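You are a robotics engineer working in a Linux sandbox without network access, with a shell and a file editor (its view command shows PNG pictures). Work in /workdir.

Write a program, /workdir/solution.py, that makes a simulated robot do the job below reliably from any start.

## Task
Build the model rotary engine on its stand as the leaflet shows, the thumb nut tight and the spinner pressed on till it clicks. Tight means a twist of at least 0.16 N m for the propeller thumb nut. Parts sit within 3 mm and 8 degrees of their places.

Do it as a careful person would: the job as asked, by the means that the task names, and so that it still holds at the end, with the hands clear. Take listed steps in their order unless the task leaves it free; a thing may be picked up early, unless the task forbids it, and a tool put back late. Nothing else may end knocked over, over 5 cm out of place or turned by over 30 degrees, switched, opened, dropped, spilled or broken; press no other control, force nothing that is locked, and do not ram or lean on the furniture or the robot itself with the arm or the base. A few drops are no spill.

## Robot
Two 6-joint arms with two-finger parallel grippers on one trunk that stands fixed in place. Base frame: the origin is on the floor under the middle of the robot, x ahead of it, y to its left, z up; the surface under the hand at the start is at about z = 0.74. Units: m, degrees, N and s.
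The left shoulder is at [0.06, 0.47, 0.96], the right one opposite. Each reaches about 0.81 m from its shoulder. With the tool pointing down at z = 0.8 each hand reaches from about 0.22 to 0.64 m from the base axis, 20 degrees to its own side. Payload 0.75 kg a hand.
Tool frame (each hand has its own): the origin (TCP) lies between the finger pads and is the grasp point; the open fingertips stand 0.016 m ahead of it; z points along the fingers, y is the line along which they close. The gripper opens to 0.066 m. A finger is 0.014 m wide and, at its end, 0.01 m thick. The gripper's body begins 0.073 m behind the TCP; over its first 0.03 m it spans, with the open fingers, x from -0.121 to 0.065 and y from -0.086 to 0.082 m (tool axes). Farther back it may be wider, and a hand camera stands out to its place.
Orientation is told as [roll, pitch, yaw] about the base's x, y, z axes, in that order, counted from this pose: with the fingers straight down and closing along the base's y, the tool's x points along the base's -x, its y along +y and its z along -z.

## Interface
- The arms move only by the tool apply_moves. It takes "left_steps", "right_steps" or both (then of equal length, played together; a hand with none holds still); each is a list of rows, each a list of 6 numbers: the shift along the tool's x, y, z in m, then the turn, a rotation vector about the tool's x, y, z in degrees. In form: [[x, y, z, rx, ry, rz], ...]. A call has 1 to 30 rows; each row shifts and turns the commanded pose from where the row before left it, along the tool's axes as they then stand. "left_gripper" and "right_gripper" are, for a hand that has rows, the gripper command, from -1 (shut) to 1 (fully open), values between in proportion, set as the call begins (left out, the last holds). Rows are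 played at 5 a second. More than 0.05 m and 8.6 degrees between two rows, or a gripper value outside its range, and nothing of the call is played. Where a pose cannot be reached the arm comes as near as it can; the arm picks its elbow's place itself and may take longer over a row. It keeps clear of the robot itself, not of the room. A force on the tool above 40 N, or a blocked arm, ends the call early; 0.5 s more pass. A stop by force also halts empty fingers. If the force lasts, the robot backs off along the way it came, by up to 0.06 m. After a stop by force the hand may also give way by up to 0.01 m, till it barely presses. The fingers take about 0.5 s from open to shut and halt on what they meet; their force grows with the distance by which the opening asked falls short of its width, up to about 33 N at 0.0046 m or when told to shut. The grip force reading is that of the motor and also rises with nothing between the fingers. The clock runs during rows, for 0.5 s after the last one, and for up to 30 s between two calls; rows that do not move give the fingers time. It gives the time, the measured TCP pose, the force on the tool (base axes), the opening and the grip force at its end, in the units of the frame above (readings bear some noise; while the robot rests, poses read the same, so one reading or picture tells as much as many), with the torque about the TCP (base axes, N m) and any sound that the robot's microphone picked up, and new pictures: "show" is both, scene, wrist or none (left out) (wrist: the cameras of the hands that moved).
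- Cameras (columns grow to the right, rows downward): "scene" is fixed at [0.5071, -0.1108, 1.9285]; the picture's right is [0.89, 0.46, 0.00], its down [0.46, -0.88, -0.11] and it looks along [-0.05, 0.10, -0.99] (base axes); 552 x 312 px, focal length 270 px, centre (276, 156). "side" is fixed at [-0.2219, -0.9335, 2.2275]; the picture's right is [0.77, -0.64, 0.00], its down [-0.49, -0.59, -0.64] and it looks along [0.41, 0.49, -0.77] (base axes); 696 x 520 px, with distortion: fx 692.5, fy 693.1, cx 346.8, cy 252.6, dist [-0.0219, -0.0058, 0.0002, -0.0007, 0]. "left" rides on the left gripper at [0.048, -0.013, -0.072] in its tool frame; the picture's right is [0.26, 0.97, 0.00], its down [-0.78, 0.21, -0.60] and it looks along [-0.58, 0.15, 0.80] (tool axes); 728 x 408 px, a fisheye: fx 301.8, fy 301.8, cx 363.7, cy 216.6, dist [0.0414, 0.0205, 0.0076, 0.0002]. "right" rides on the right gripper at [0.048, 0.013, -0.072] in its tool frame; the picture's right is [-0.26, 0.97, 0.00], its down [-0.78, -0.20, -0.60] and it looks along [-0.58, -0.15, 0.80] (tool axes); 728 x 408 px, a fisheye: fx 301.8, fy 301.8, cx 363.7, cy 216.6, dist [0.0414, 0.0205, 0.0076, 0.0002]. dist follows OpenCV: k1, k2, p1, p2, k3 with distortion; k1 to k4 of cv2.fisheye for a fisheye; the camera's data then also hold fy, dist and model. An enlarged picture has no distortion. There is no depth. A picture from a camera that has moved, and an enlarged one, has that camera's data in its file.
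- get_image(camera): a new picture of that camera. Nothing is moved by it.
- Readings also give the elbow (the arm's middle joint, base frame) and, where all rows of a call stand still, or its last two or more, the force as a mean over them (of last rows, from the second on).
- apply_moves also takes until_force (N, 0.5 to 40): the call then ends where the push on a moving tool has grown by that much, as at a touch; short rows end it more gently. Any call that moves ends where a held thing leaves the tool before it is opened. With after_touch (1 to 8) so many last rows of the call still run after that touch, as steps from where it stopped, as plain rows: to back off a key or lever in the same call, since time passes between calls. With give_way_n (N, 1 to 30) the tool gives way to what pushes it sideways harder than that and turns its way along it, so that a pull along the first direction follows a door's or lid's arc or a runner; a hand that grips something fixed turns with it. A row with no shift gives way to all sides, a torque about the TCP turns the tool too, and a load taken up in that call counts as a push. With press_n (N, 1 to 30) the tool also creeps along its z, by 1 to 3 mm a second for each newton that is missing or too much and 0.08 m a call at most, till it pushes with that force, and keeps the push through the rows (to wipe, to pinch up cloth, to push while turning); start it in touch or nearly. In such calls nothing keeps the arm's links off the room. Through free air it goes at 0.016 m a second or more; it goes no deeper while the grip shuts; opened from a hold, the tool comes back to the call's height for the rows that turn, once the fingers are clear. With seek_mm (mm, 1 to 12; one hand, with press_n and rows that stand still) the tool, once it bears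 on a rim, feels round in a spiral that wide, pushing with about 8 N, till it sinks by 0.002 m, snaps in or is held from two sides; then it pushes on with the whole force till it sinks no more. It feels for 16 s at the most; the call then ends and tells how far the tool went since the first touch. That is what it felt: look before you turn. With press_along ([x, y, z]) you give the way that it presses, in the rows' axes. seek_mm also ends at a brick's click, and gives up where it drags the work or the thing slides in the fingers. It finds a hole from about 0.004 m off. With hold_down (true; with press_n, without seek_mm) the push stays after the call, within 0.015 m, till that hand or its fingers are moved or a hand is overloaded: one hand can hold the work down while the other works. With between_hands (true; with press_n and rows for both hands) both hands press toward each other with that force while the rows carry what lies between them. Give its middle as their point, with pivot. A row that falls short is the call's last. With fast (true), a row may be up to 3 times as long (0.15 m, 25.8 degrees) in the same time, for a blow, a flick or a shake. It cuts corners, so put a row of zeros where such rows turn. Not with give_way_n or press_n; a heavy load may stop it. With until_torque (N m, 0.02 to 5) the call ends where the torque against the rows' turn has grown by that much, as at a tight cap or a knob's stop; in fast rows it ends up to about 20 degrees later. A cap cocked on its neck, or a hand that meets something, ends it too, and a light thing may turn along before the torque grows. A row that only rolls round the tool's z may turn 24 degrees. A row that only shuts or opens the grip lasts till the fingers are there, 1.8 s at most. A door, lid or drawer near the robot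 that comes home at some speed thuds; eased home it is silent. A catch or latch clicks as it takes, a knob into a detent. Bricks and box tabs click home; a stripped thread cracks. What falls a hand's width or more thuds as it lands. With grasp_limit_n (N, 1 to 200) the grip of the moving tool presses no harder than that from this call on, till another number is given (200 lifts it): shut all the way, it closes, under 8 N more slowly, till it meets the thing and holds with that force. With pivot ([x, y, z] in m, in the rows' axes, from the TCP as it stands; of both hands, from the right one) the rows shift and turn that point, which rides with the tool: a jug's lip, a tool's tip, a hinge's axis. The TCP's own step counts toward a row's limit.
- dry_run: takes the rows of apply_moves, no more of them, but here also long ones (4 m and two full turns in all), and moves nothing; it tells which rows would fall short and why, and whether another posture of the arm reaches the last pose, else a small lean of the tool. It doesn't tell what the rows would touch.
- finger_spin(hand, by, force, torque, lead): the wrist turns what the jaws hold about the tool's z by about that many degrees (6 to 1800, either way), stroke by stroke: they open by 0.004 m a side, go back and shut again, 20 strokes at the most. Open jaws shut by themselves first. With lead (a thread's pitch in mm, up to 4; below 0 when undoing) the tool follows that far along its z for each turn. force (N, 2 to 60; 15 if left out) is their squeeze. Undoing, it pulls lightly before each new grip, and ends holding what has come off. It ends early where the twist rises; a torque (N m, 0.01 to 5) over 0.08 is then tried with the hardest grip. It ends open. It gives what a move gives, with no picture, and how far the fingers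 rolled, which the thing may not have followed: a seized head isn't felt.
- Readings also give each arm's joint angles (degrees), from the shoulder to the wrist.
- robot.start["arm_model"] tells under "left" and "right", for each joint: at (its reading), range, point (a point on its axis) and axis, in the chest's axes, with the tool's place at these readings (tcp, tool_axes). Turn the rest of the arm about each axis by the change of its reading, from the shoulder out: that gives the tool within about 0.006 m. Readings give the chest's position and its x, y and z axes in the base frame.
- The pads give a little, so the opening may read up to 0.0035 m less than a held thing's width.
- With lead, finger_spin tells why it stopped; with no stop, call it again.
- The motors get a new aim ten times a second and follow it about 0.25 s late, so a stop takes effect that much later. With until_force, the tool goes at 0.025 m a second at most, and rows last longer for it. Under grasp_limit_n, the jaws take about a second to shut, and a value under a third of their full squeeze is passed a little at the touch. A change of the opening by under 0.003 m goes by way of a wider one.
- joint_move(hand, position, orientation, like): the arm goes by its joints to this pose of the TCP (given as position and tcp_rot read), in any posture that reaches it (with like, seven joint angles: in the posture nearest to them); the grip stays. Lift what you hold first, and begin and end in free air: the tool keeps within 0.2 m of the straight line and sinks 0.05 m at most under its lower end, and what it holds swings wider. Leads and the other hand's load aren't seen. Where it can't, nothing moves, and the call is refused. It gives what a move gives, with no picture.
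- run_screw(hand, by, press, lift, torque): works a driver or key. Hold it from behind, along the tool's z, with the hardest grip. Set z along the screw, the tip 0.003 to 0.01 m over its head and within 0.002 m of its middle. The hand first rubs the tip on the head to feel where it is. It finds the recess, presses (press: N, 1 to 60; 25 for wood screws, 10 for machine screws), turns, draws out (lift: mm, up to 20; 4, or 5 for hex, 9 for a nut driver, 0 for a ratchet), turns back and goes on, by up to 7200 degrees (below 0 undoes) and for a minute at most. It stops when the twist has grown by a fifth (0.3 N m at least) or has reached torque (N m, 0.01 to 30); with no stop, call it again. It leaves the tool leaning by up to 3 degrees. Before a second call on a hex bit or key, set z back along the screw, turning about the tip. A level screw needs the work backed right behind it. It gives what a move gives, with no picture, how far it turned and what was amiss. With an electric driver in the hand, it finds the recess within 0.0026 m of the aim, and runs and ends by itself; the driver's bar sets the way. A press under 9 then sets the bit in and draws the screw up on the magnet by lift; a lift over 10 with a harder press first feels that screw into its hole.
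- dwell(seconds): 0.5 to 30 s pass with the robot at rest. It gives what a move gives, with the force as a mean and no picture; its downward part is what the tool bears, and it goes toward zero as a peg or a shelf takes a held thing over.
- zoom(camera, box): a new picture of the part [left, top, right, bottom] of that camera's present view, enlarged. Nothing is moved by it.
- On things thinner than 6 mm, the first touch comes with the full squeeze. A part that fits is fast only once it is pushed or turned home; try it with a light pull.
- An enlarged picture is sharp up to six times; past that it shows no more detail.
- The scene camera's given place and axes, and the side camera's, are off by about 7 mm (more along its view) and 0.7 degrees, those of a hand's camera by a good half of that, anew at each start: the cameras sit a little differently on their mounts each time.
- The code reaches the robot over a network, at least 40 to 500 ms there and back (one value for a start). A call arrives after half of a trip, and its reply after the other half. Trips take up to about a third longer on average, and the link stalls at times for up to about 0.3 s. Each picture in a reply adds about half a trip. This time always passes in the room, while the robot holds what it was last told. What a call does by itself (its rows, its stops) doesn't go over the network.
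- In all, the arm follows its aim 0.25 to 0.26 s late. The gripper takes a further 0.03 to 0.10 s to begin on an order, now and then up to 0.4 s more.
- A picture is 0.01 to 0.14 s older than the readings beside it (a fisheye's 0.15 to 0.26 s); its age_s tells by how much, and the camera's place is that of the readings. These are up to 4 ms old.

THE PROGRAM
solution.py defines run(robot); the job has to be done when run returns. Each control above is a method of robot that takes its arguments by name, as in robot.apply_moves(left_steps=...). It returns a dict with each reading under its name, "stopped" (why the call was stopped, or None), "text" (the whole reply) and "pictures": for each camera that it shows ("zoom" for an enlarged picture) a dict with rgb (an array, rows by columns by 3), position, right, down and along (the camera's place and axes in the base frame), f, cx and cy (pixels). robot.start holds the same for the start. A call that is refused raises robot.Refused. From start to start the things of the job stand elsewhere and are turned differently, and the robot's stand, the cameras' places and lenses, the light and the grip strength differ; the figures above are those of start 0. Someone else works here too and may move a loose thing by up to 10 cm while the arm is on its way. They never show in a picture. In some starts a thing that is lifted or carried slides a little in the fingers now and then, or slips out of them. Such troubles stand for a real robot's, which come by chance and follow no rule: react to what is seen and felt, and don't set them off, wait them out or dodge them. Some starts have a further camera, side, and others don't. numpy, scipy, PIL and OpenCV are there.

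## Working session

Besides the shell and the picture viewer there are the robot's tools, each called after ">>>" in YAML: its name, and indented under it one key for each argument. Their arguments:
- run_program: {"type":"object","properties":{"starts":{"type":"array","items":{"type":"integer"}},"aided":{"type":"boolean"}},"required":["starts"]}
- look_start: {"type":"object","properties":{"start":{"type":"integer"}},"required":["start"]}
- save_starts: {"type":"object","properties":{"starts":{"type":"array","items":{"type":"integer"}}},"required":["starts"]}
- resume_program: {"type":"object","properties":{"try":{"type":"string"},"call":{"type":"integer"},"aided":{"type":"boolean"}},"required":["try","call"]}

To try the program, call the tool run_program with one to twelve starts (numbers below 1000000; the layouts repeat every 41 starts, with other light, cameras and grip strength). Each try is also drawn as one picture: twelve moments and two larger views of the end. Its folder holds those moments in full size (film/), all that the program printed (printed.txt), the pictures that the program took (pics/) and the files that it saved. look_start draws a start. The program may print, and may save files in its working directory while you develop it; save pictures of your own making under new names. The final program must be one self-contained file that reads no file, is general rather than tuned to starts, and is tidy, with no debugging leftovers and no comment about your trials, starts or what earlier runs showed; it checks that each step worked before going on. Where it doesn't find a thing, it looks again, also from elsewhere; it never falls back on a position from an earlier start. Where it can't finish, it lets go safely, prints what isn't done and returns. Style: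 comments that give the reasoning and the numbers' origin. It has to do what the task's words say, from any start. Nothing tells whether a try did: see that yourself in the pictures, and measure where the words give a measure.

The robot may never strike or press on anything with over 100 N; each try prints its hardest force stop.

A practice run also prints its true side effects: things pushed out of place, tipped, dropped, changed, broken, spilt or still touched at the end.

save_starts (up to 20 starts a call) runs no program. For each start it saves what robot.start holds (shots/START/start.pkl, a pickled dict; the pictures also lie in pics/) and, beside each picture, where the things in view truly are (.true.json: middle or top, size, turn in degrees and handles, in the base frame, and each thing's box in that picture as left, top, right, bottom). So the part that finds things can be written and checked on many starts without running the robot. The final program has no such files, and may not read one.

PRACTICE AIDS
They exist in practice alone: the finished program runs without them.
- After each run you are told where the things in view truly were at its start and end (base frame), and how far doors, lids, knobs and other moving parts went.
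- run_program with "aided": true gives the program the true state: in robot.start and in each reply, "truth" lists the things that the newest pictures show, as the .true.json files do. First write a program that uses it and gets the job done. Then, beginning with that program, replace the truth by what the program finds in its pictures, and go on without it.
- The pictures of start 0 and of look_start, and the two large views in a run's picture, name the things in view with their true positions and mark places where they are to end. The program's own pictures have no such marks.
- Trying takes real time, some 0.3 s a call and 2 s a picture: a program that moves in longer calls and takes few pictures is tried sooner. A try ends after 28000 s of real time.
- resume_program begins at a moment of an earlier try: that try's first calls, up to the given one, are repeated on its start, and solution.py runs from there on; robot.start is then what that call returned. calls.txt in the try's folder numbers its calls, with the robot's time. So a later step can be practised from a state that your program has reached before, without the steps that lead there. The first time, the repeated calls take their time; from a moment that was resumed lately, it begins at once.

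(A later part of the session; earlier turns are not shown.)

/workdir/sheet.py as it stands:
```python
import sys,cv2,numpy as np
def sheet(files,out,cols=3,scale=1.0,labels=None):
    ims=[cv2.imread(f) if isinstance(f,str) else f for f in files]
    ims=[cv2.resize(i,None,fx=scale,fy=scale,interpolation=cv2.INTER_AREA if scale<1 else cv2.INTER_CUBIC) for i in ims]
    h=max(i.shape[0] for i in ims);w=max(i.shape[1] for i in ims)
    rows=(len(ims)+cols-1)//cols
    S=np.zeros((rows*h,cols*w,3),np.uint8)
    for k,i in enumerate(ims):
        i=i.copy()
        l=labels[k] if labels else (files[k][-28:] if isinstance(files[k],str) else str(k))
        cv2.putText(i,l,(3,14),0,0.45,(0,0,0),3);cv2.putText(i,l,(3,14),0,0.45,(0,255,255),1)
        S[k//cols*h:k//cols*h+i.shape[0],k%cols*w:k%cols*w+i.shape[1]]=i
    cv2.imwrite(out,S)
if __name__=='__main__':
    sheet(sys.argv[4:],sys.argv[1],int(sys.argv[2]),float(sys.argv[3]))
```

View /workdir/v/a.png

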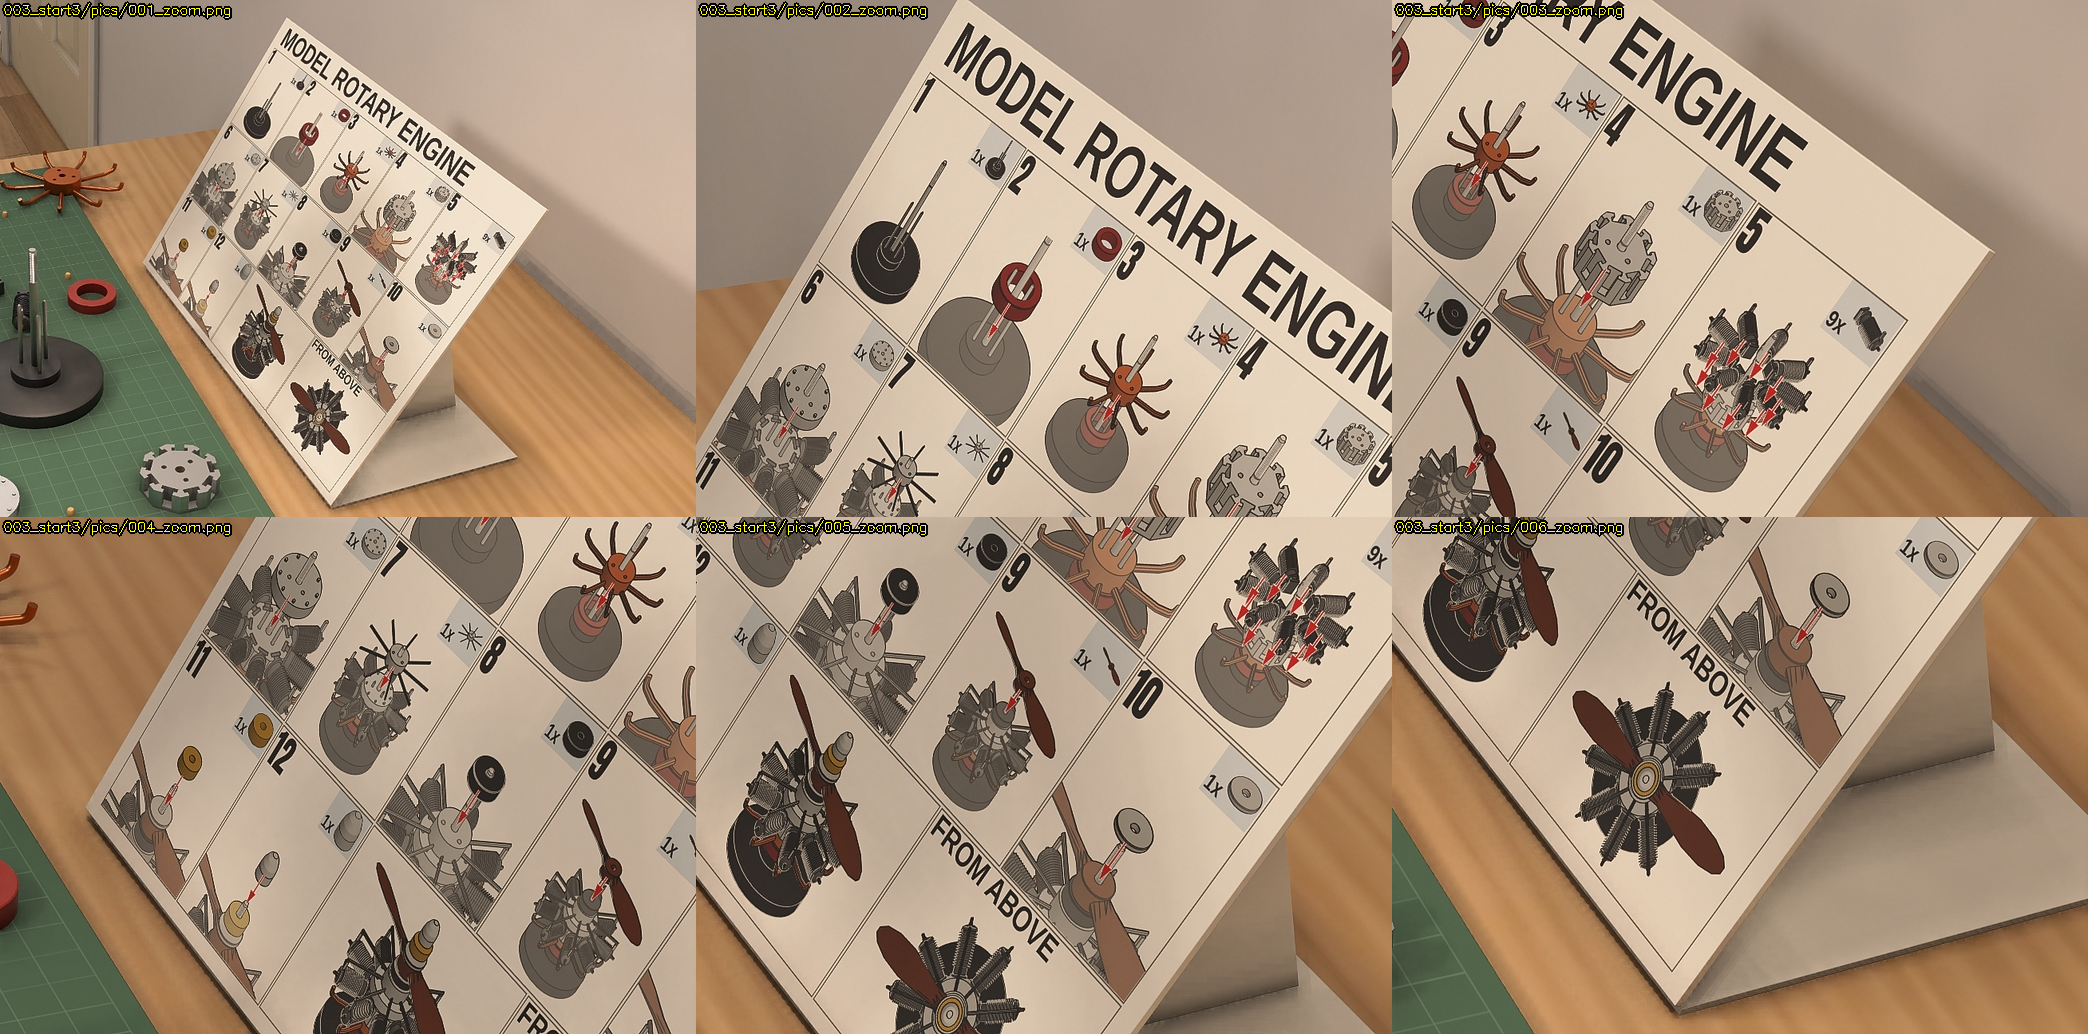

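View /workdir/v/b.png

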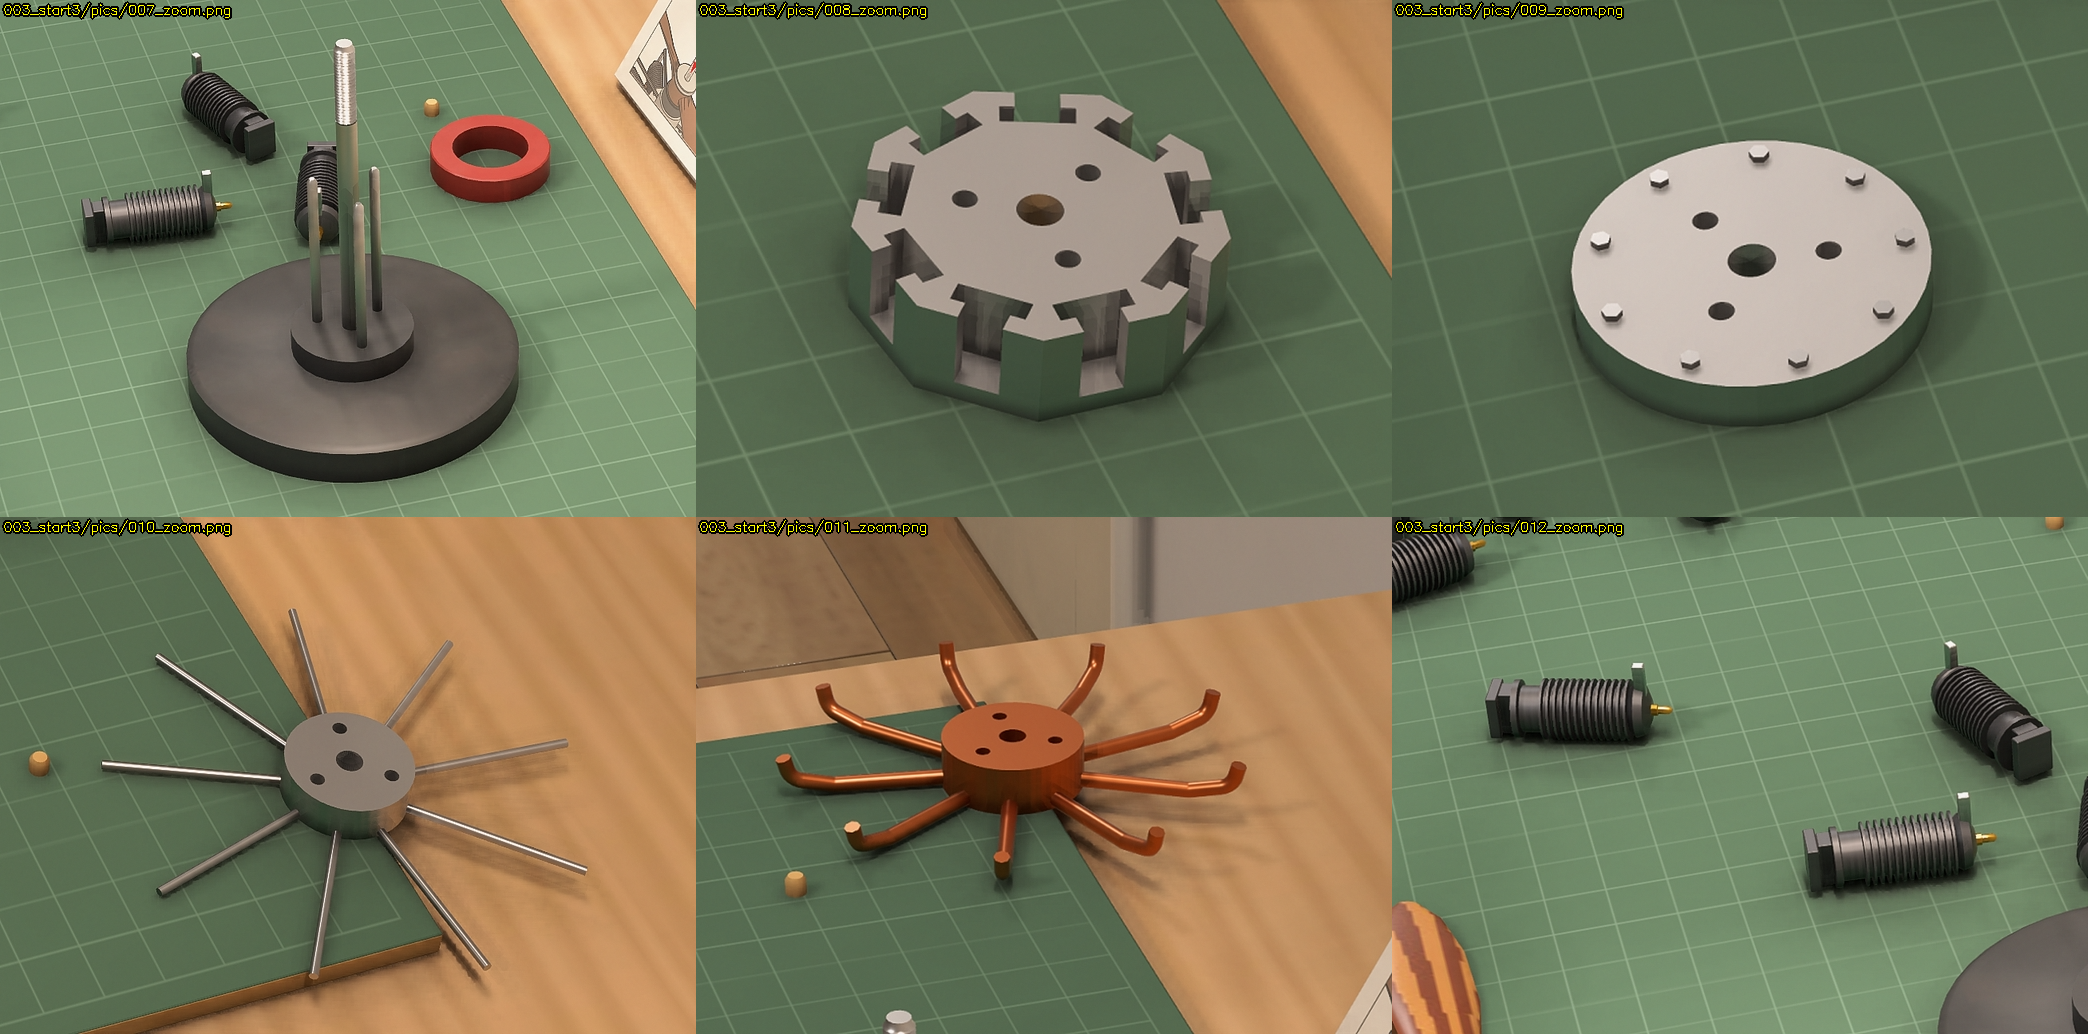

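View /workdir/runs/003_start3/film.png

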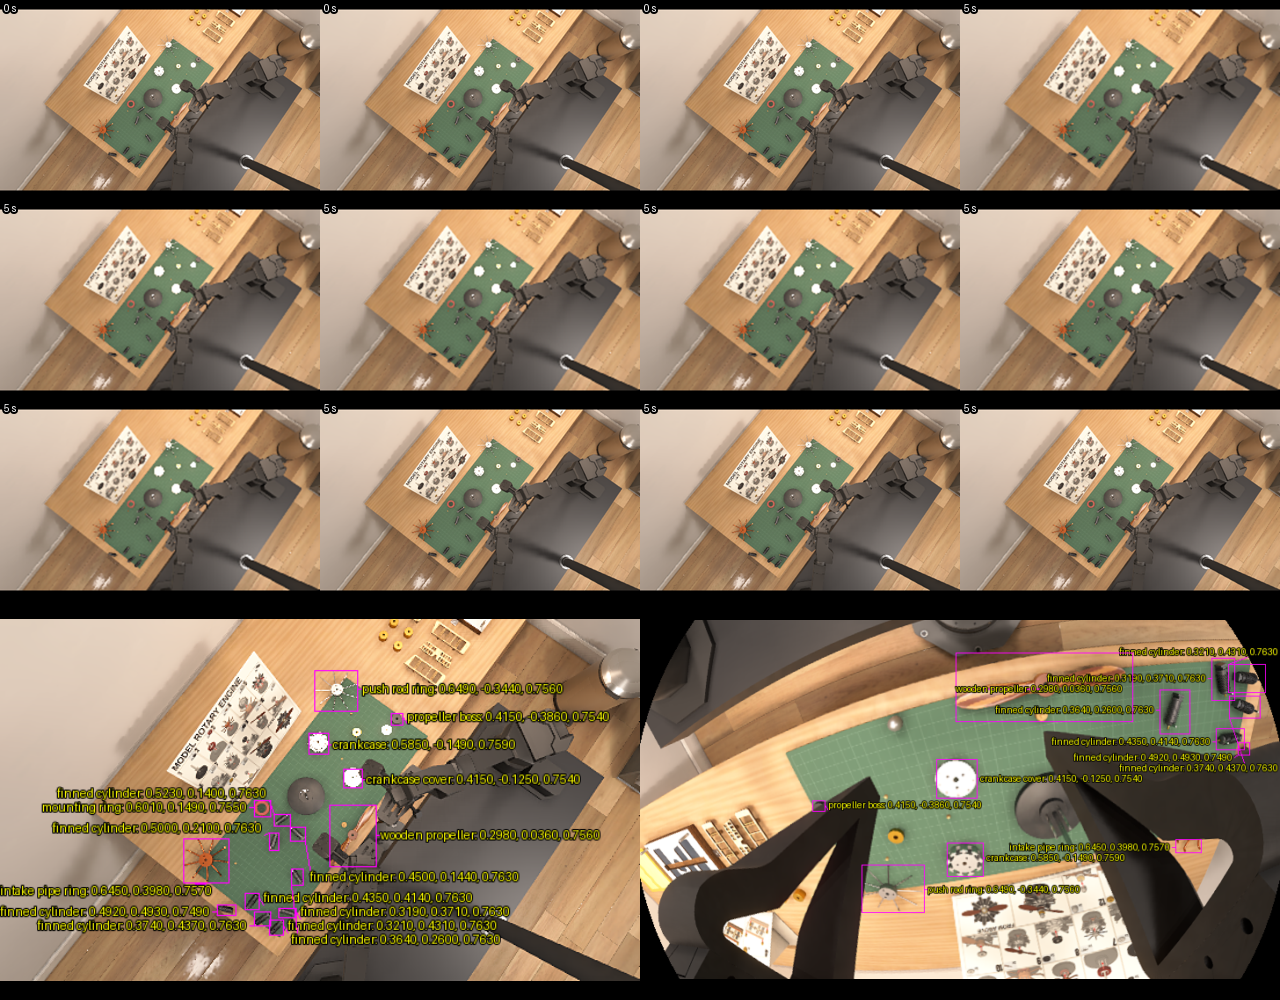

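```bash
cd /workdir; cat > stats.py <<'E'
import json,glob,pickle,numpy as np,collections
D=collections.defaultdict(list)
for s in range(40):
    seen={}
    for f in glob.glob(f'shots/{s}/pics/*.true.json'):
        for t in json.load(open(f))['things']:
            seen[(t['name'],tuple(t['centre']))]=t
    st=pickle.load(open(f'shots/{s}/start.pkl','rb'))
    odd=[(t['name'],t['centre'],t['tilt']) for t in seen.values() if t['tilt']>1 or abs(t['foot_top_z'][0]-0.749)>0.0015]
    sc=st['pictures']['scene']
    print(s,len(seen),list(st['pictures']),'f',sc['f'],sc['rgb'].shape[:2],st['pictures']['left']['f'],st['pictures']['left']['rgb'].shape[:2],odd)
    for t in seen.values(): D[t['name']].append(t['centre']+[t['yaw']])
for k,v in D.items():
    v=np.array(v);print(k,len(v),v.min(0),v.max(0))
E
python3 stats.py
```

```text
0 16 ['scene', 'right', 'left', 'side'] f 270.4 (312, 552) 301.8 (408, 728) [('push rod ring', [0.65, -0.318, 0.756], 7), ('propeller boss', [0.411, -0.42, 0.75], 16), ('wooden propeller', [0.342, 0.025, 0.765], 0)]
1 16 ['scene', 'right', 'left', 'side'] f 424.7 (312, 552) 301.8 (408, 728) [('finned cylinder', [0.366, 0.459, 0.763], 21), ('wooden propeller', [0.342, 0.025, 0.765], 0)]
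2 16 ['scene', 'right', 'left', 'side'] f 423.1 (312, 552) 301.8 (408, 728) [('finned cylinder', [0.288, 0.486, 0.749], 122), ('finned cylinder', [0.455, 0.466, 0.76], 22), ('wooden propeller', [0.388, 0.052, 0.757], 3)]
3 16 ['scene', 'right', 'left', 'side'] f 310.6 (312, 552) 301.8 (408, 728) [('finned cylinder', [0.492, 0.493, 0.749], 122)]
4 16 ['scene', 'right', 'left', 'side'] f 428.6 (312, 552) 301.8 (408, 728) [('intake pipe ring', [0.653, 0.446, 0.757], 9), ('finned cylinder', [0.44, 0.582, 0.754], 0), ('finned cylinder', [0.511, 0.572, 0.76], 13)]
5 16 ['scene', 'right', 'left', 'side'] f 428.6 (312, 552) 301.8 (408, 728) [('finned cylinder', [0.389, 0.443, 0.749], 122), ('finned cylinder', [0.571, 0.427, 0.754], 0), ('wooden propeller', [0.376, -0.216, 0.764], 31)]
6 16 ['scene', 'right', 'left', 'side'] f 428.6 (312, 552) 301.8 (408, 728) [('finned cylinder', [0.359, 0.532, 0.758], 12), ('finned cylinder', [0.513, 0.522, 0.759], 16)]
7 16 ['scene', 'right', 'left', 'side'] f 418.8 (312, 552) 301.8 (408, 728) [('finned cylinder', [0.434, 0.478, 0.754], 0)]
8 16 ['scene', 'right', 'left', 'side'] f 324.0 (312, 552) 301.8 (408, 728) [('finned cylinder', [0.439, 0.588, 0.753], 45), ('wooden propeller', [0.333, 0.208, 0.757], 5)]
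9 16 ['scene', 'right', 'left', 'side'] f 428.6 (312, 552) 301.8 (408, 728) [('finned cylinder', [0.364, 0.474, 0.754], 0), ('finned cylinder', [0.449, 0.483, 0.754], 0), ('finned cylinder', [0.524, 0.483, 0.754], 0), ('wooden propeller', [0.342, 0.025, 0.765], 0)]
10 16 ['scene', 'right', 'left', 'side'] f 428.6 (312, 552) 301.8 (408, 728) [('finned cylinder', [0.345, 0.53, 0.754], 0), ('finned cylinder', [0.516, 0.536, 0.75], 90), ('wooden propeller', [0.342, 0.075, 0.765], 0)]
11 16 ['scene', 'right', 'left', 'side'] f 428.6 (312, 552) 301.8 (408, 728) [('finned cylinder', [0.46, 0.64, 0.749], 122), ('finned cylinder', [0.266, 0.46, 0.75], 90), ('finned cylinder', [0.334, 0.637, 0.754], 0)]
12 16 ['scene', 'right', 'left', 'side'] f 428.6 (312, 552) 301.8 (408, 728) [('finned cylinder', [0.272, 0.382, 0.753], 45), ('finned cylinder', [0.344, 0.596, 0.754], 0), ('finned cylinder', [0.418, 0.576, 0.754], 0), ('push rod ring', [0.654, -0.229, 0.756], 7), ('wooden propeller', [0.342, 0.125, 0.765], 0)]
13 16 ['scene', 'right', 'left', 'side'] f 303.2 (312, 552) 301.8 (408, 728) [('finned cylinder', [0.59, 0.487, 0.75], 90), ('finned cylinder', [0.394, 0.488, 0.753], 45)]
14 16 ['scene', 'right', 'left', 'side'] f 400.8 (312, 552) 301.8 (408, 728) [('finned cylinder', [0.452, 0.488, 0.753], 45), ('finned cylinder', [0.312, 0.487, 0.754], 0), ('propeller boss', [0.42, -0.413, 0.751], 21), ('wooden propeller', [0.342, 0.025, 0.765], 0)]
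15 16 ['scene', 'right', 'left', 'side'] f 304.6 (312, 552) 301.8 (408, 728) [('finned cylinder', [0.366, 0.47, 0.759], 17), ('wooden propeller', [0.448, -0.073, 0.758], 7)]
16 16 ['scene', 'right', 'left', 'side'] f 351.2 (312, 552) 301.8 (408, 728) [('finned cylinder', [0.495, 0.567, 0.76], 19)]
17 16 ['scene', 'right', 'left', 'side'] f 400.6 (312, 552) 301.8 (408, 728) [('crankcase', [0.459, -0.463, 0.757], 13)]
18 16 ['scene', 'right', 'left', 'side'] f 279.7 (312, 552) 301.8 (408, 728) [('finned cylinder', [0.397, 0.533, 0.754], 0), ('wooden propeller', [0.342, 0.075, 0.765], 0)]
19 16 ['scene', 'right', 'left', 'side'] f 287.1 (312, 552) 301.8 (408, 728) [('wooden propeller', [0.342, 0.175, 0.765], 0)]
20 16 ['scene', 'right', 'left', 'side'] f 423.7 (312, 552) 301.8 (408, 728) [('finned cylinder', [0.358, 0.584, 0.749], 122), ('finned cylinder', [0.488, 0.577, 0.758], 14), ('wooden propeller', [0.342, 0.125, 0.765], 0)]
21 16 ['scene', 'right', 'left', 'side'] f 252.6 (312, 552) 301.8 (408, 728) [('finned cylinder', [0.393, 0.477, 0.753], 45), ('wooden propeller', [0.404, -0.218, 0.758], 6)]
22 16 ['scene', 'right', 'left', 'side'] f 428.6 (312, 552) 301.8 (408, 728) [('finned cylinder', [0.443, 0.416, 0.76], 20), ('wooden propeller', [0.417, -0.025, 0.76], 16)]
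23 16 ['scene', 'right', 'left', 'side'] f 331.0 (312, 552) 301.8 (408, 728) []
24 16 ['scene', 'right', 'left', 'side'] f 428.6 (312, 552) 301.8 (408, 728) [('finned cylinder', [0.311, 0.486, 0.754], 0), ('finned cylinder', [0.435, 0.485, 0.75], 90), ('wooden propeller', [0.353, -0.054, 0.758], 8)]
25 16 ['scene', 'right', 'left', 'side'] f 383.7 (312, 552) 301.8 (408, 728) [('finned cylinder', [0.442, 0.582, 0.754], 0), ('finned cylinder', [0.392, 0.583, 0.749], 122), ('wooden propeller', [0.392, 0.125, 0.765], 0)]
26 16 ['scene', 'right', 'left', 'side'] f 428.6 (312, 552) 301.8 (408, 728) [('finned cylinder', [0.408, 0.468, 0.759], 18)]
27 16 ['scene', 'right', 'left', 'side'] f 407.2 (312, 552) 301.8 (408, 728) [('finned cylinder', [0.314, 0.481, 0.758], 12), ('wooden propeller', [0.342, 0.025, 0.765], 0)]
28 16 ['scene', 'right', 'left', 'side'] f 343.3 (312, 552) 301.8 (408, 728) [('finned cylinder', [0.328, 0.577, 0.75], 90)]
29 16 ['scene', 'right', 'left', 'side'] f 374.7 (312, 552) 301.8 (408, 728) [('finned cylinder', [0.319, 0.473, 0.754], 0), ('wooden propeller', [0.342, 0.025, 0.765], 0)]
30 16 ['scene', 'right', 'left', 'side'] f 320.0 (312, 552) 301.8 (408, 728) [('finned cylinder', [0.506, 0.419, 0.754], 0), ('finned cylinder', [0.291, 0.431, 0.758], 12), ('finned cylinder', [0.37, 0.442, 0.754], 0), ('wooden propeller', [0.342, -0.025, 0.765], 0)]
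31 16 ['scene', 'right', 'left', 'side'] f 296.8 (312, 552) 301.8 (408, 728) [('finned cylinder', [0.489, 0.53, 0.754], 0), ('propeller boss', [0.443, -0.362, 0.752], 21)]
32 16 ['scene', 'right', 'left', 'side'] f 428.6 (312, 552) 301.8 (408, 728) [('finned cylinder', [0.391, 0.535, 0.754], 0), ('wooden propeller', [0.292, 0.075, 0.765], 0)]
33 16 ['scene', 'right', 'left', 'side'] f 428.6 (312, 552) 301.8 (408, 728) [('finned cylinder', [0.314, 0.478, 0.754], 0), ('wooden propeller', [0.342, 0.025, 0.765], 0)]
34 16 ['scene', 'right', 'left', 'side'] f 428.6 (312, 552) 301.8 (408, 728) [('finned cylinder', [0.437, 0.485, 0.754], 0)]
35 16 ['scene', 'right', 'left', 'side'] f 398.7 (312, 552) 301.8 (408, 728) [('wooden propeller', [0.342, 0.125, 0.765], 0)]
36 16 ['scene', 'right', 'left', 'side'] f 281.7 (312, 552) 301.8 (408, 728) [('finned cylinder', [0.304, 0.531, 0.754], 0), ('finned cylinder', [0.608, 0.263, 0.763], 2), ('finned cylinder', [0.541, 0.542, 0.75], 90), ('finned cylinder', [0.443, 0.538, 0.754], 0)]
37 16 ['scene', 'right', 'left', 'side'] f 349.7 (312, 552) 301.8 (408, 728) [('finned cylinder', [0.455, 0.521, 0.759], 17), ('finned cylinder', [0.398, 0.531, 0.758], 12), ('wooden propeller', [0.292, 0.075, 0.765], 0)]
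38 16 ['scene', 'right', 'left', 'side'] f 428.6 (312, 552) 301.8 (408, 728) [('finned cylinder', [0.314, 0.481, 0.754], 0), ('finned cylinder', [0.558, 0.466, 0.761], 15), ('finned cylinder', [0.457, 0.478, 0.758], 17), ('wooden propeller', [0.342, 0.025, 0.765], 0)]
39 16 ['scene', 'right', 'left', 'side'] f 362.1 (312, 552) 301.8 (408, 728) [('finned cylinder', [0.514, 0.483, 0.75], 90), ('wooden propeller', [0.417, -0.217, 0.764], 15)]
mounting ring 40 [ 3.76e-01  2.20e-02  7.55e-01 -1.73e+02] [  0.663   0.454   0.755 179.   ]
intake pipe ring 40 [   0.508    0.276    0.757 -177.   ] [  0.698   0.57    0.757 180.   ]
crankcase 40 [   0.431   -0.463    0.757 -178.   ] [6.36e-01 4.20e-02 7.59e-01 1.76e+02]
finned cylinder 360 [ 2.58e-01 -1.71e-01  7.49e-01 -1.80e+02] [  0.672   0.64    0.763 180.   ]
crankcase cover 40 [   0.329   -0.365    0.754 -177.   ] [  0.608   0.175   0.754 168.   ]
push rod ring 40 [   0.527   -0.441    0.756 -178.   ] [  0.682  -0.198   0.756 179.   ]
propeller boss 40 [   0.297   -0.452    0.75  -179.   ] [  0.546   0.      0.754 178.   ]
wooden propeller 40 [  0.292  -0.218   0.756 -99.   ] [  0.448   0.208   0.765 101.   ]
```

```bash
cd /workdir
cat > solution.py <<'E'
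import numpy as np, os, sys, cv2, time
from scipy.spatial.transform import Rotation as Ro
R0=np.diag([-1.,1,-1])
def pose(r,h):
    return np.array(r[h+'_position']), Ro.from_euler('xyz',r[h+'_tcp_rot'],degrees=True).as_matrix()@R0
def rows(p0,Ra,p1,Rb,step=0.03,ang=7):
    rv=Ro.from_matrix(Ra.T@Rb).as_rotvec()
    n=int(max(1,np.ceil(np.linalg.norm(p1-p0)/step),np.ceil(np.degrees(np.linalg.norm(rv))/ang)))
    out=[];R=Ra
    for i in range(n):
        out.append(list(R.T@(p1-p0)/n)+list(np.degrees(rv)/n)); R=R@Ro.from_rotvec(rv/n).as_matrix()
    return out
def run(robot):
    try: print(os.listdir('/workdir'))
    except Exception as e: print(e)
    h='right'
    p,R=pose(robot.start,h)
    def show(r,tag=''):
        q,Q=pose(r,h)
        print(tag,'t',r['clock'],'err',np.round((q-p)*1000,1),np.round(np.degrees(Ro.from_matrix(Q@R.T).as_rotvec()),2),'F',r[h+'_wrist_force'],r[h+'_torque'],r['stopped'],'wall %.1f'%(time.time()-t0))
    t0=time.time()
    def go(p1,R1,**k):
        nonlocal p,R
        r=robot.apply_moves(right_steps=rows(p,R,np.array(p1),R1),**k); p,R=np.array(p1),R1; show(r); return r
    r=go([0.40,-0.125,0.85],R0,show='wrist'); print(r['text'])
    print(robot.dry_run(right_steps=[[0,0,0,0,0,0]])['text'])
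    print(robot.dry_run(right_steps=[[-0.5,0,0,0,0,0]])['text'])
    r=robot.dwell(seconds=1);show(r,'dwell')
    r=robot.dwell(seconds=3);show(r,'dwell')
    r=robot.zoom(camera='right',box=[200,60,450,200]); print(r['text'],{k:v for k,v in r['pictures']['zoom'].items() if k!='rgb'},r['pictures']['zoom']['rgb'].shape)
    r=robot.zoom(camera='right',box=[300,80,420,200]); print(r['text'],{k:v for k,v in r['pictures']['zoom'].items() if k!='rgb'},r['pictures']['zoom']['rgb'].shape)
    for ax in range(3):
        for s in [1]*8+[-1]*12+[1]*4:
            d=np.zeros(3);d[ax]=s*0.001
            go(p+d,R)
    go(p,R,right_gripper=-1,show='wrist')
    r=robot.dwell(seconds=1)
    r=robot.get_image(camera='right');print(r['text'])
    r=robot.zoom(camera='right',box=[280,90,450,210])
    r=robot.zoom(camera='side',box=[100,150,330,330])
    print(time.time()-t0)
E
```

```text
(no output)
```

>>> run_program:
  starts: [3]

```text
start 3: the program ran to its end; ended at 87 s after 84 calls; force stops 0; side effects: none; picture: runs/004_start3/film.png
truly, at the start (base frame, m): mounting ring middle [0.601, 0.149, 0.755], turned -103.0 degrees; intake pipe ring middle [0.645, 0.398, 0.757], turned -29.0 degrees; crankcase middle [0.585, -0.149, 0.759], turned -90.0 degrees; finned cylinder middle [0.321, 0.431, 0.763], turned 84.0 degrees; finned cylinder middle [0.319, 0.371, 0.763], turned 20.0 degrees; finned cylinder middle [0.5, 0.21, 0.763], turned 109.0 degrees; finned cylinder middle [0.492, 0.493, 0.749], turned -156.0 degrees; finned cylinder middle [0.374, 0.437, 0.763], turned 71.0 degrees; finned cylinder middle [0.523, 0.14, 0.763], turned -108.0 degrees; finned cylinder middle [0.435, 0.414, 0.763], turned -90.0 degrees; finned cylinder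 middle [0.45, 0.144, 0.763], turned -5.0 degrees; finned cylinder middle [0.364, 0.26, 0.763], turned -19.0 degrees; crankcase cover middle [0.415, -0.125, 0.754], turned 114.0 degrees; push rod ring middle [0.649, -0.344, 0.756], turned -44.0 degrees; propeller boss middle [0.415, -0.386, 0.754], turned 163.0 degrees; wooden propeller middle [0.298, 0.036, 0.756], turned -90.0 degrees
truly, at the end (base frame, m): mounting ring middle [0.601, 0.149, 0.755], turned -103.0 degrees; intake pipe ring middle [0.645, 0.398, 0.757], turned -29.0 degrees; crankcase middle [0.585, -0.149, 0.759], turned -90.0 degrees; finned cylinder middle [0.321, 0.431, 0.763], turned 84.0 degrees; finned cylinder middle [0.319, 0.371, 0.763], turned 20.0 degrees; finned cylinder middle [0.5, 0.21, 0.763], turned 109.0 degrees; finned cylinder middle [0.492, 0.493, 0.749], turned -156.0 degrees; finned cylinder middle [0.374, 0.437, 0.763], turned 71.0 degrees; finned cylinder middle [0.523, 0.14, 0.763], turned -108.0 degrees; finned cylinder middle [0.435, 0.414, 0.763], turned -90.0 degrees; finned cylinder middle [0.45, 0.144, 0.763], turned -5.0 degrees; finned cylinder middle [0.364, 0.26, 0.763], turned -19.0 degrees; crankcase cover middle [0.415, -0.125, 0.754], turned 114.0 degrees; push rod ring middle [0.649, -0.344, 0.756], turned -44.0 degrees; propeller boss middle [0.415, -0.386, 0.754], turned 163.0 degrees; wooden propeller middle [0.298, 0.036, 0.756], turned -90.0 degrees
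.8  0. ] F [-2.2, -3.1, -1.4] [0.11, -0.1, 0.04] None wall 30.7
 t 59.7 err [-2.6 -0.5 -5.9] [-0.3  0.9  0. ] F [-3.3, -2.8, -2.3] [0.15, -0.17, -0.02] None wall 31.4
 t 60.7 err [-2.5 -0.6 -5.9] [-0.3  1.   0. ] F [-3.7, -3.8, -3.6] [0.17, -0.09, -0.05] None wall 31.8
 t 61.7 err [-2.4 -0.5 -6.5] [-0.3  1.   0. ] F [-0.8, -1.0, -2.9] [0.1, -0.12, 0.01] None wall 32.3
 t 62.7 err [-2.5 -0.6 -7.2] [-0.4  1.1  0. ] F [-2.6, -2.2, -2.6] [0.09, -0.12, 0.03] None wall 32.8
 t 63.7 err [-2.6 -0.7 -7.8] [-0.5  1.1  0. ] F [-0.7, -1.2, -3.5] [0.1, -0.14, 0.0] None wall 33.2
 t 64.8 err [-2.8 -0.9 -8.7] [-0.5   1.2   0.01] F [-2.7, -2.7, -2.9] [0.09, -0.14, -0.02] None wall 33.7
 t 65.8 err [-3.  -1.1 -9.3] [-0.6   1.2   0.01] F [-3.4, -2.1, -3.3] [0.14, -0.12, 0.05] None wall 34.3
 t 66.9 err [-2.9 -1.  -8. ] [-0.6   1.2   0.01] F [-0.6, -0.7, -1.7] [-0.01, -0.02, 0.02] None wall 34.7
 t 67.8 err [-2.6 -0.7 -6.7] [-0.5  1.1  0. ] F [3.1, 3.5, -1.8] [-0.13, 0.1, 0.03] None wall 35.2
 t 68.8 err [-2.4 -0.5 -5.6] [-0.4  1.   0. ] F [2.5, 1.9, -0.9] [-0.12, 0.09, 0.02] None wall 35.7
 t 69.8 err [-1.8  0.1 -4.5] [-0.2  0.9  0. ] F [1.6, 0.7, -0.9] [-0.13, 0.12, 0.05] None wall 36.2
 t 70.8 err [-1.5  0.4 -3.5] [-0.1  0.8  0. ] F [3.0, 2.8, 0.8] [-0.12, 0.11, -0.01] None wall 36.6
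 t 71.8 err [-1.3  0.6 -2.5] [-0.1  0.7  0. ] F [1.9, 1.3, -0.4] [-0.15, 0.14, 0.02] None wall 37.2
 t 72.7 err [-1.3  0.6 -1.5] [-0.1  0.7  0. ] F [0.8, 0.9, 0.3] [-0.12, 0.1, 0.0] None wall 37.7
 t 73.7 err [-1.2  0.9 -0.4] [0.  0.6 0. ] F [1.2, 1.1, 0.1] [-0.14, 0.09, -0.01] None wall 38.3
 t 74.7 err [-0.7  1.4  0.5] [ 0.1  0.5 -0. ] F [4.0, 2.8, 0.4] [-0.12, 0.14, 0.03] None wall 39.0
 t 75.7 err [-0.7  1.4  1.6] [ 0.2  0.5 -0. ] F [1.5, 0.4, 1.3] [-0.14, 0.1, 0.03] None wall 39.5
 t 76.7 err [-0.4  1.7  2.5] [ 0.3  0.4 -0. ] F [0.3, -0.6, 1.5] [-0.1, 0.12, 0.03] None wall 40.0
 t 77.8 err [-0.2  1.9  3.4] [ 0.3  0.3 -0. ] F [-1.5, -1.1, 0.7] [-0.17, 0.14, 0.04] None wall 40.6
 t 78.7 err [-0.1  2.   2.3] [ 0.3  0.3 -0. ] F [-2.8, -3.6, 0.7] [0.01, 0.0, 0.03] None wall 41.1
 t 79.7 err [-0.1  2.   1.3] [ 0.3  0.3 -0. ] F [1.0, 1.3, -0.1] [-0.01, 0.0, 0.05] None wall 41.6
 t 80.7 err [-0.2  2.   0.2] [ 0.3  0.3 -0. ] F [0.7, 0.0, 0.9] [0.03, 0.0, 0.02] None wall 42.1
 t 81.7 err [-0.4  1.9 -0.8] [ 0.3  0.4 -0. ] F [-0.2, 0.6, -0.5] [0.08, -0.14, 0.02] None wall 42.8
 t 83.2 err [-0.1  1.5 -1. ] [ 0.1  0.2 -0. ] F [5.7, 3.6, 0.5] [-0.05, 0.17, -0.01] None wall 44.7
taken
48.99388670921326
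```

```bash
cd /workdir; cut -c1-330 runs/004_start3/printed.txt | head -84 | sed 's/None wall.*//' ; ls runs/004_start3/pics; python3 sheet.py v/a.png 2 1 runs/004_start3/pics/00[1-9]*.png runs/004_start3/pics/0[1-9]*.png
```

```text
['NOTES.md', 'shots', 'stats.py', 'solution.py', 'v', 'sheet.py', 'pics', 'start0', 'runs']
 t 2.5 err [-0.7  2.   5.9] [ 0.3  0.2 -0.1] F [-5.2, -5.2, 1.0] [-0.14, 0.07, 0.0] 
clock: 2.5
left_position: [0.2653, 0.1186, 1.088]
left_tcp_rot: [0.5, 0.3, 0.0]
left_wrist_force: [-0.8, 2.5, -1.4]
left_torque: [-0.14, -0.04, 0.01]
left_opening: 0.0658
left_gripper_force: 0.1
left_joint angles: [59.7, 10.3, 0.0, 71.4, 0.0, 98.9, 59.7]
left_elbow: [0.116, 0.3695, 1.2438]
right_position: [0.3993, -0.123, 0.8559]
right_tcp_rot: [0.3, 0.2, -0.1]
right_wrist_force: [-5.2, -5.2, 1.0]
right_torque: [-0.14, 0.07, 0.0]
right_opening: 0.0658
right_gripper_force: 0.0
right_joint angles: [45.5, 32.7, 0.0, 81.8, 0.4, 65.4, 45.4]
right_elbow: [0.2116, -0.3181, 1.1805]
right joints allow a turn about the tool's z of: [130.0, -220.0]
chest position: [-0.0003, -0.0001, 0.9601]
chest axes: [[1.0, 0.0, 0.0], [0.0, 1.0, 0.0], [0.0, 0.0, 1.0]]
every row is in reach
right hand would fall short: row 1 (row 1: joint 2 at its end (1 is at the shoulder); short by 0.353 m and 0.0 degrees; no clear posture reaches the last pose from here)
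dwell t 5.1 err [-0.3  2.5  5.2] [ 0.4  0.1 -0.1] F [-4.4, -3.6, 1.1] [-0.13, 0.05, -0.01] 
dwell t 8.9 err [0.2 2.8 5.1] [ 0.4  0.1 -0.1] F [-3.4, -3.3, 0.8] [-0.12, 0.04, -0.02] 
2.50 times; it has an f, cx and cy of its own {'position': array([ 0.3521, -0.1092,  0.9281]), 'right': array([0.2575, 0.9663, 0.0072]), 'down': array([ 0.776 , -0.2112,  0.5944]), 'along': array([ 0.5758, -0.1474, -0.8042]), 'f': 755.1, 'cx': 487.7, 'cy': 618.1, 'age_s': 0.208} (728, 728, 3)
5.57 times; it has an f, cx and cy of its own {'position': array([ 0.3521, -0.1091,  0.9281]), 'right': array([0.2575, 0.9663, 0.0073]), 'down': array([ 0.776 , -0.2113,  0.5944]), 'along': array([ 0.5758, -0.1474, -0.8042]), 'f': 1681.6, 'cx': 386.4, 'cy': 820.3, 'age_s': 0.204} (728, 728, 3)
 t 10.8 err [-0.5  2.8  4.9] [ 0.4  0.1 -0.1] F [-4.3, -3.9, 1.6] [-0.08, 0.03, -0.01] 
 t 11.8 err [-1.   2.4  4.8] [ 0.4  0.1 -0.1] F [-3.2, -2.7, 1.8] [-0.11, 0.02, 0.02] 
 t 12.8 err [-1.4  1.9  4.5] [ 0.4  0.1 -0.1] F [-7.7, -7.2, 1.7] [-0.01, -0.07, -0.03] 
 t 13.7 err [-1.7  1.4  4.1] [ 0.4  0.1 -0.1] F [-6.7, -6.3, 1.0] [-0.03, -0.02, 0.0] 
 t 14.7 err [-1.9  1.2  4.4] [ 0.4  0.1 -0.1] F [-7.3, -7.4, 0.2] [0.04, -0.12, 0.04] 
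 t 15.7 err [-1.5  1.   4.4] [ 0.5  0.1 -0.1] F [-8.6, -8.7, -0.5] [0.1, -0.12, 0.02] 
 t 16.7 err [-2.2  1.1  4.5] [ 0.5  0.1 -0.1] F [-7.2, -7.1, 0.4] [0.13, -0.17, -0.01] 
 t 17.8 err [-2.2  1.1  4.4] [ 0.5  0.1 -0.1] F [-7.9, -8.3, 0.2] [0.13, -0.17, -0.03] 
 t 18.8 err [-1.   1.2  4.5] [ 0.5  0.1 -0.1] F [-6.5, -5.3, -0.9] [0.08, -0.13, 0.0] 
 t 19.8 err [0.1 1.3 4.5] [ 0.5  0.1 -0.1] F [-2.0, -2.4, 1.7] [-0.11, 0.05, -0.01] 
 t 20.9 err [1.  1.5 4.3] [ 0.5  0.1 -0.1] F [1.8, -0.4, 2.1] [-0.16, 0.09, 0.03] 
 t 21.8 err [1.7 1.6 4.1] [ 0.5  0.1 -0.1] F [0.0, 0.2, 1.8] [-0.06, 0.02, 0.03] 
 t 22.8 err [2.  1.4 3.7] [ 0.5  0.1 -0. ] F [3.5, 2.0, 1.4] [-0.16, 0.05, 0.04] 
 t 23.9 err [1.3 2.  2.9] [ 0.4  0.2 -0. ] F [3.6, 2.4, 1.3] [-0.15, 0.13, 0.06] 
 t 24.9 err [1.2 1.6 1.4] [ 0.3  0.3 -0. ] F [4.2, 3.2, 1.2] [-0.14, 0.1, 0.06] 
 t 25.8 err [1.7 1.7 1.1] [ 0.2  0.3 -0. ] F [4.3, 4.3, 1.5] [-0.15, 0.07, 0.05] 
 t 26.9 err [2.4 1.7 0.8] [ 0.2  0.4 -0. ] F [5.2, 5.0, 0.8] [-0.07, 0.05, 0.03] 
 t 27.8 err [ 2.   1.1 -0.8] [ 0.1  0.5 -0. ] F [4.0, 4.7, 0.8] [-0.16, 0.15, 0.04] 
 t 28.8 err [ 1.5  0.4 -1.9] [0.  0.6 0. ] F [5.4, 4.8, 0.5] [-0.1, 0.1, 0.06] 
 t 29.8 err [ 0.7 -0.2 -4.2] [-0.2  0.8  0. ] F [5.8, 5.2, -0.5] [-0.14, 0.13, 0.03] 
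 t 30.8 err [-0.4 -0.2 -4.4] [-0.2  0.8  0. ] F [1.7, 1.2, -1.1] [-0.07, 0.03, 0.04] 
 t 31.8 err [-1.4 -0.2 -4.3] [-0.2  0.8  0. ] F [2.6, 0.7, -0.9] [-0.05, 0.04, 0.01] 
 t 32.8 err [-2.3 -0.1 -4.2] [-0.2  0.8  0. ] F [-1.8, -1.9, -1.2] [0.05, -0.06, -0.03] 
 t 33.7 err [-2.9  0.3 -3.5] [-0.1  0.7  0. ] F [-5.1, -4.0, -1.9] [0.12, -0.15, 0.01] 
 t 34.7 err [-2.6 -0.5 -3.2] [-0.1  0.7  0. ] F [-5.9, -4.7, -2.2] [0.14, -0.15, 0.03] 
 t 35.8 err [-1.6 -0.9 -2.1] [0.  0.6 0. ] F [-5.1, -5.1, -0.7] [0.09, -0.18, -0.04] 
 t 36.7 err [-0.7 -0.9  0. ] [ 0.1  0.5 -0. ] F [-6.4, -6.5, -0.4] [0.15, -0.13, 0.03] 
 t 37.7 err [-0.4 -0.3  0.9] [ 0.2  0.4 -0. ] F [-6.2, -8.0, 0.2] [0.1, -0.15, 0.02] 
 t 38.7 err [-0.2  0.1  2.3] [ 0.4  0.3 -0. ] F [-6.1, -7.5, -0.8] [0.11, -0.12, 0.02] 
 t 39.8 err [ 0.1 -0.6  3.1] [ 0.4  0.2 -0. ] F [-6.4, -6.6, -0.2] [0.12, -0.15, 0.04] 
 t 40.8 err [ 0.  -0.2  3.6] [ 0.5  0.2 -0. ] F [-7.1, -8.4, 1.1] [0.13, -0.11, 0.01] 
 t 41.8 err [ 0.3 -0.2  3.8] [ 0.5  0.1 -0. ] F [-7.7, -8.7, 0.7] [0.16, -0.16, 0.03] 
 t 42.7 err [0.4 1.1 3.8] [ 0.5  0.1 -0. ] F [-2.6, -2.1, 1.1] [-0.01, -0.01, 0.01] 
 t 43.7 err [0.4 2.1 3.7] [ 0.5  0.1 -0. ] F [-2.6, -0.8, 0.3] [0.03, 0.0, 0.01] 
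 t 44.6 err [0.5 2.8 3.6] [ 0.5  0.1 -0.1] F [2.0, 2.2, 1.1] [-0.13, 0.11, 0.01] 
 t 45.6 err [-0.2  3.   2.2] [ 0.4  0.2 -0.1] F [3.3, 3.8, 1.1] [-0.14, 0.12, -0.03] 
 t 46.6 err [-0.5  3.3  1.8] [ 0.3  0.3 -0.1] F [3.5, 4.7, 1.5] [-0.12, 0.13, -0.01] 
 t 47.6 err [-0.5  2.7  0.4] [ 0.2  0.4 -0.1] F [5.6, 4.3, 1.4] [-0.13, 0.09, 0.01] 
 t 48.6 err [-1.4  2.4 -1.3] [ 0.1  0.6 -0.1] F [5.1, 4.6, 0.9] [-0.11, 0.13, -0.03] 
 t 49.7 err [-1.1  2.9 -1.5] [ 0.   0.6 -0.1] F [1.3, 1.7, 0.2] [-0.03, 0.04, -0.03] 
 t 50.7 err [-0.8  2.5 -2.2] [ 0.   0.7 -0.1] F [5.1, 5.8, 0.1] [-0.16, 0.14, 0.0] 
 t 51.7 err [-1.2  2.5 -2.8] [-0.1  0.8 -0.1] F [5.2, 5.5, 0.3] [-0.11, 0.11, -0.02] 
 t 52.6 err [-1.3  3.3 -2.9] [-0.1  0.8 -0.1] F [4.8, 5.5, 0.0] [-0.13, 0.12, -0.03] 
 t 53.8 err [-1.6  2.9 -4.6] [-0.2  0.8 -0.1] F [6.1, 6.4, -0.2] [-0.11, 0.13, 0.01] 
 t 54.8 err [-1.7  1.5 -4.8] [-0.2  0.9 -0.1] F [2.0, 2.6, -1.3] [-0.04, 0.01, -0.01] 
 t 55.8 err [-1.7  0.5 -4.8] [-0.2  0.9 -0.1] F [2.3, 2.4, -0.9] [-0.02, 0.02, 0.02] 
 t 56.8 err [-1.7 -0.4 -4.6] [-0.2  0.9 -0.1] F [-2.9, -2.6, -1.7] [0.12, -0.07, 0.02] 
 t 57.8 err [-2.3 -0.4 -4.4] [-0.2  0.8  0. ] F [-1.7, -3.1, -1.6] [0.03, -0.05, 0.01] 
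 t 58.8 err [-2.3 -0.3 -5.2] [-0.2  0.8  0. ] F [-2.2, -3.1, -1.4] [0.11, -0.1, 0.04] 
 t 59.7 err [-2.6 -0.5 -5.9] [-0.3  0.9  0. ] F [-3.3, -2.8, -2.3] [0.15, -0.17, -0.02] 
 t 60.7 err [-2.5 -0.6 -5.9] [-0.3  1.   0. ] F [-3.7, -3.8, -3.6] [0.17, -0.09, -0.05] 
 t 61.7 err [-2.4 -0.5 -6.5] [-0.3  1.   0. ] F [-0.8, -1.0, -2.9] [0.1, -0.12, 0.01] 
 t 62.7 err [-2.5 -0.6 -7.2] [-0.4  1.1  0. ] F [-2.6, -2.2, -2.6] [0.09, -0.12, 0.03] 
 t 63.7 err [-2.6 -0.7 -7.8] [-0.5  1.1  0. ] F [-0.7, -1.2, -3.5] [0.1, -0.14, 0.0] 
 t 64.8 err [-2.8 -0.9 -8.7] [-0.5   1.2   0.01] F [-2.7, -2.7, -2.9] [0.09, -0.14, -0.02] 
 t 65.8 err [-3.  -1.1 -9.3] [-0.6   1.2   0.01] F [-3.4, -2.1, -3.3] [0.14, -0.12, 0.05] 
000_left.json
000_left.png
000_right.json
000_right.png
000_scene.json
000_scene.png
000_side.json
000_side.png
001_right.json
001_right.png
007_zoom.json
007_zoom.png
008_zoom.json
008_zoom.png
093_right.json
093_right.png
096_right.json
096_right.png
097_zoom.json
097_zoom.png
098_zoom.json
098_zoom.png
```

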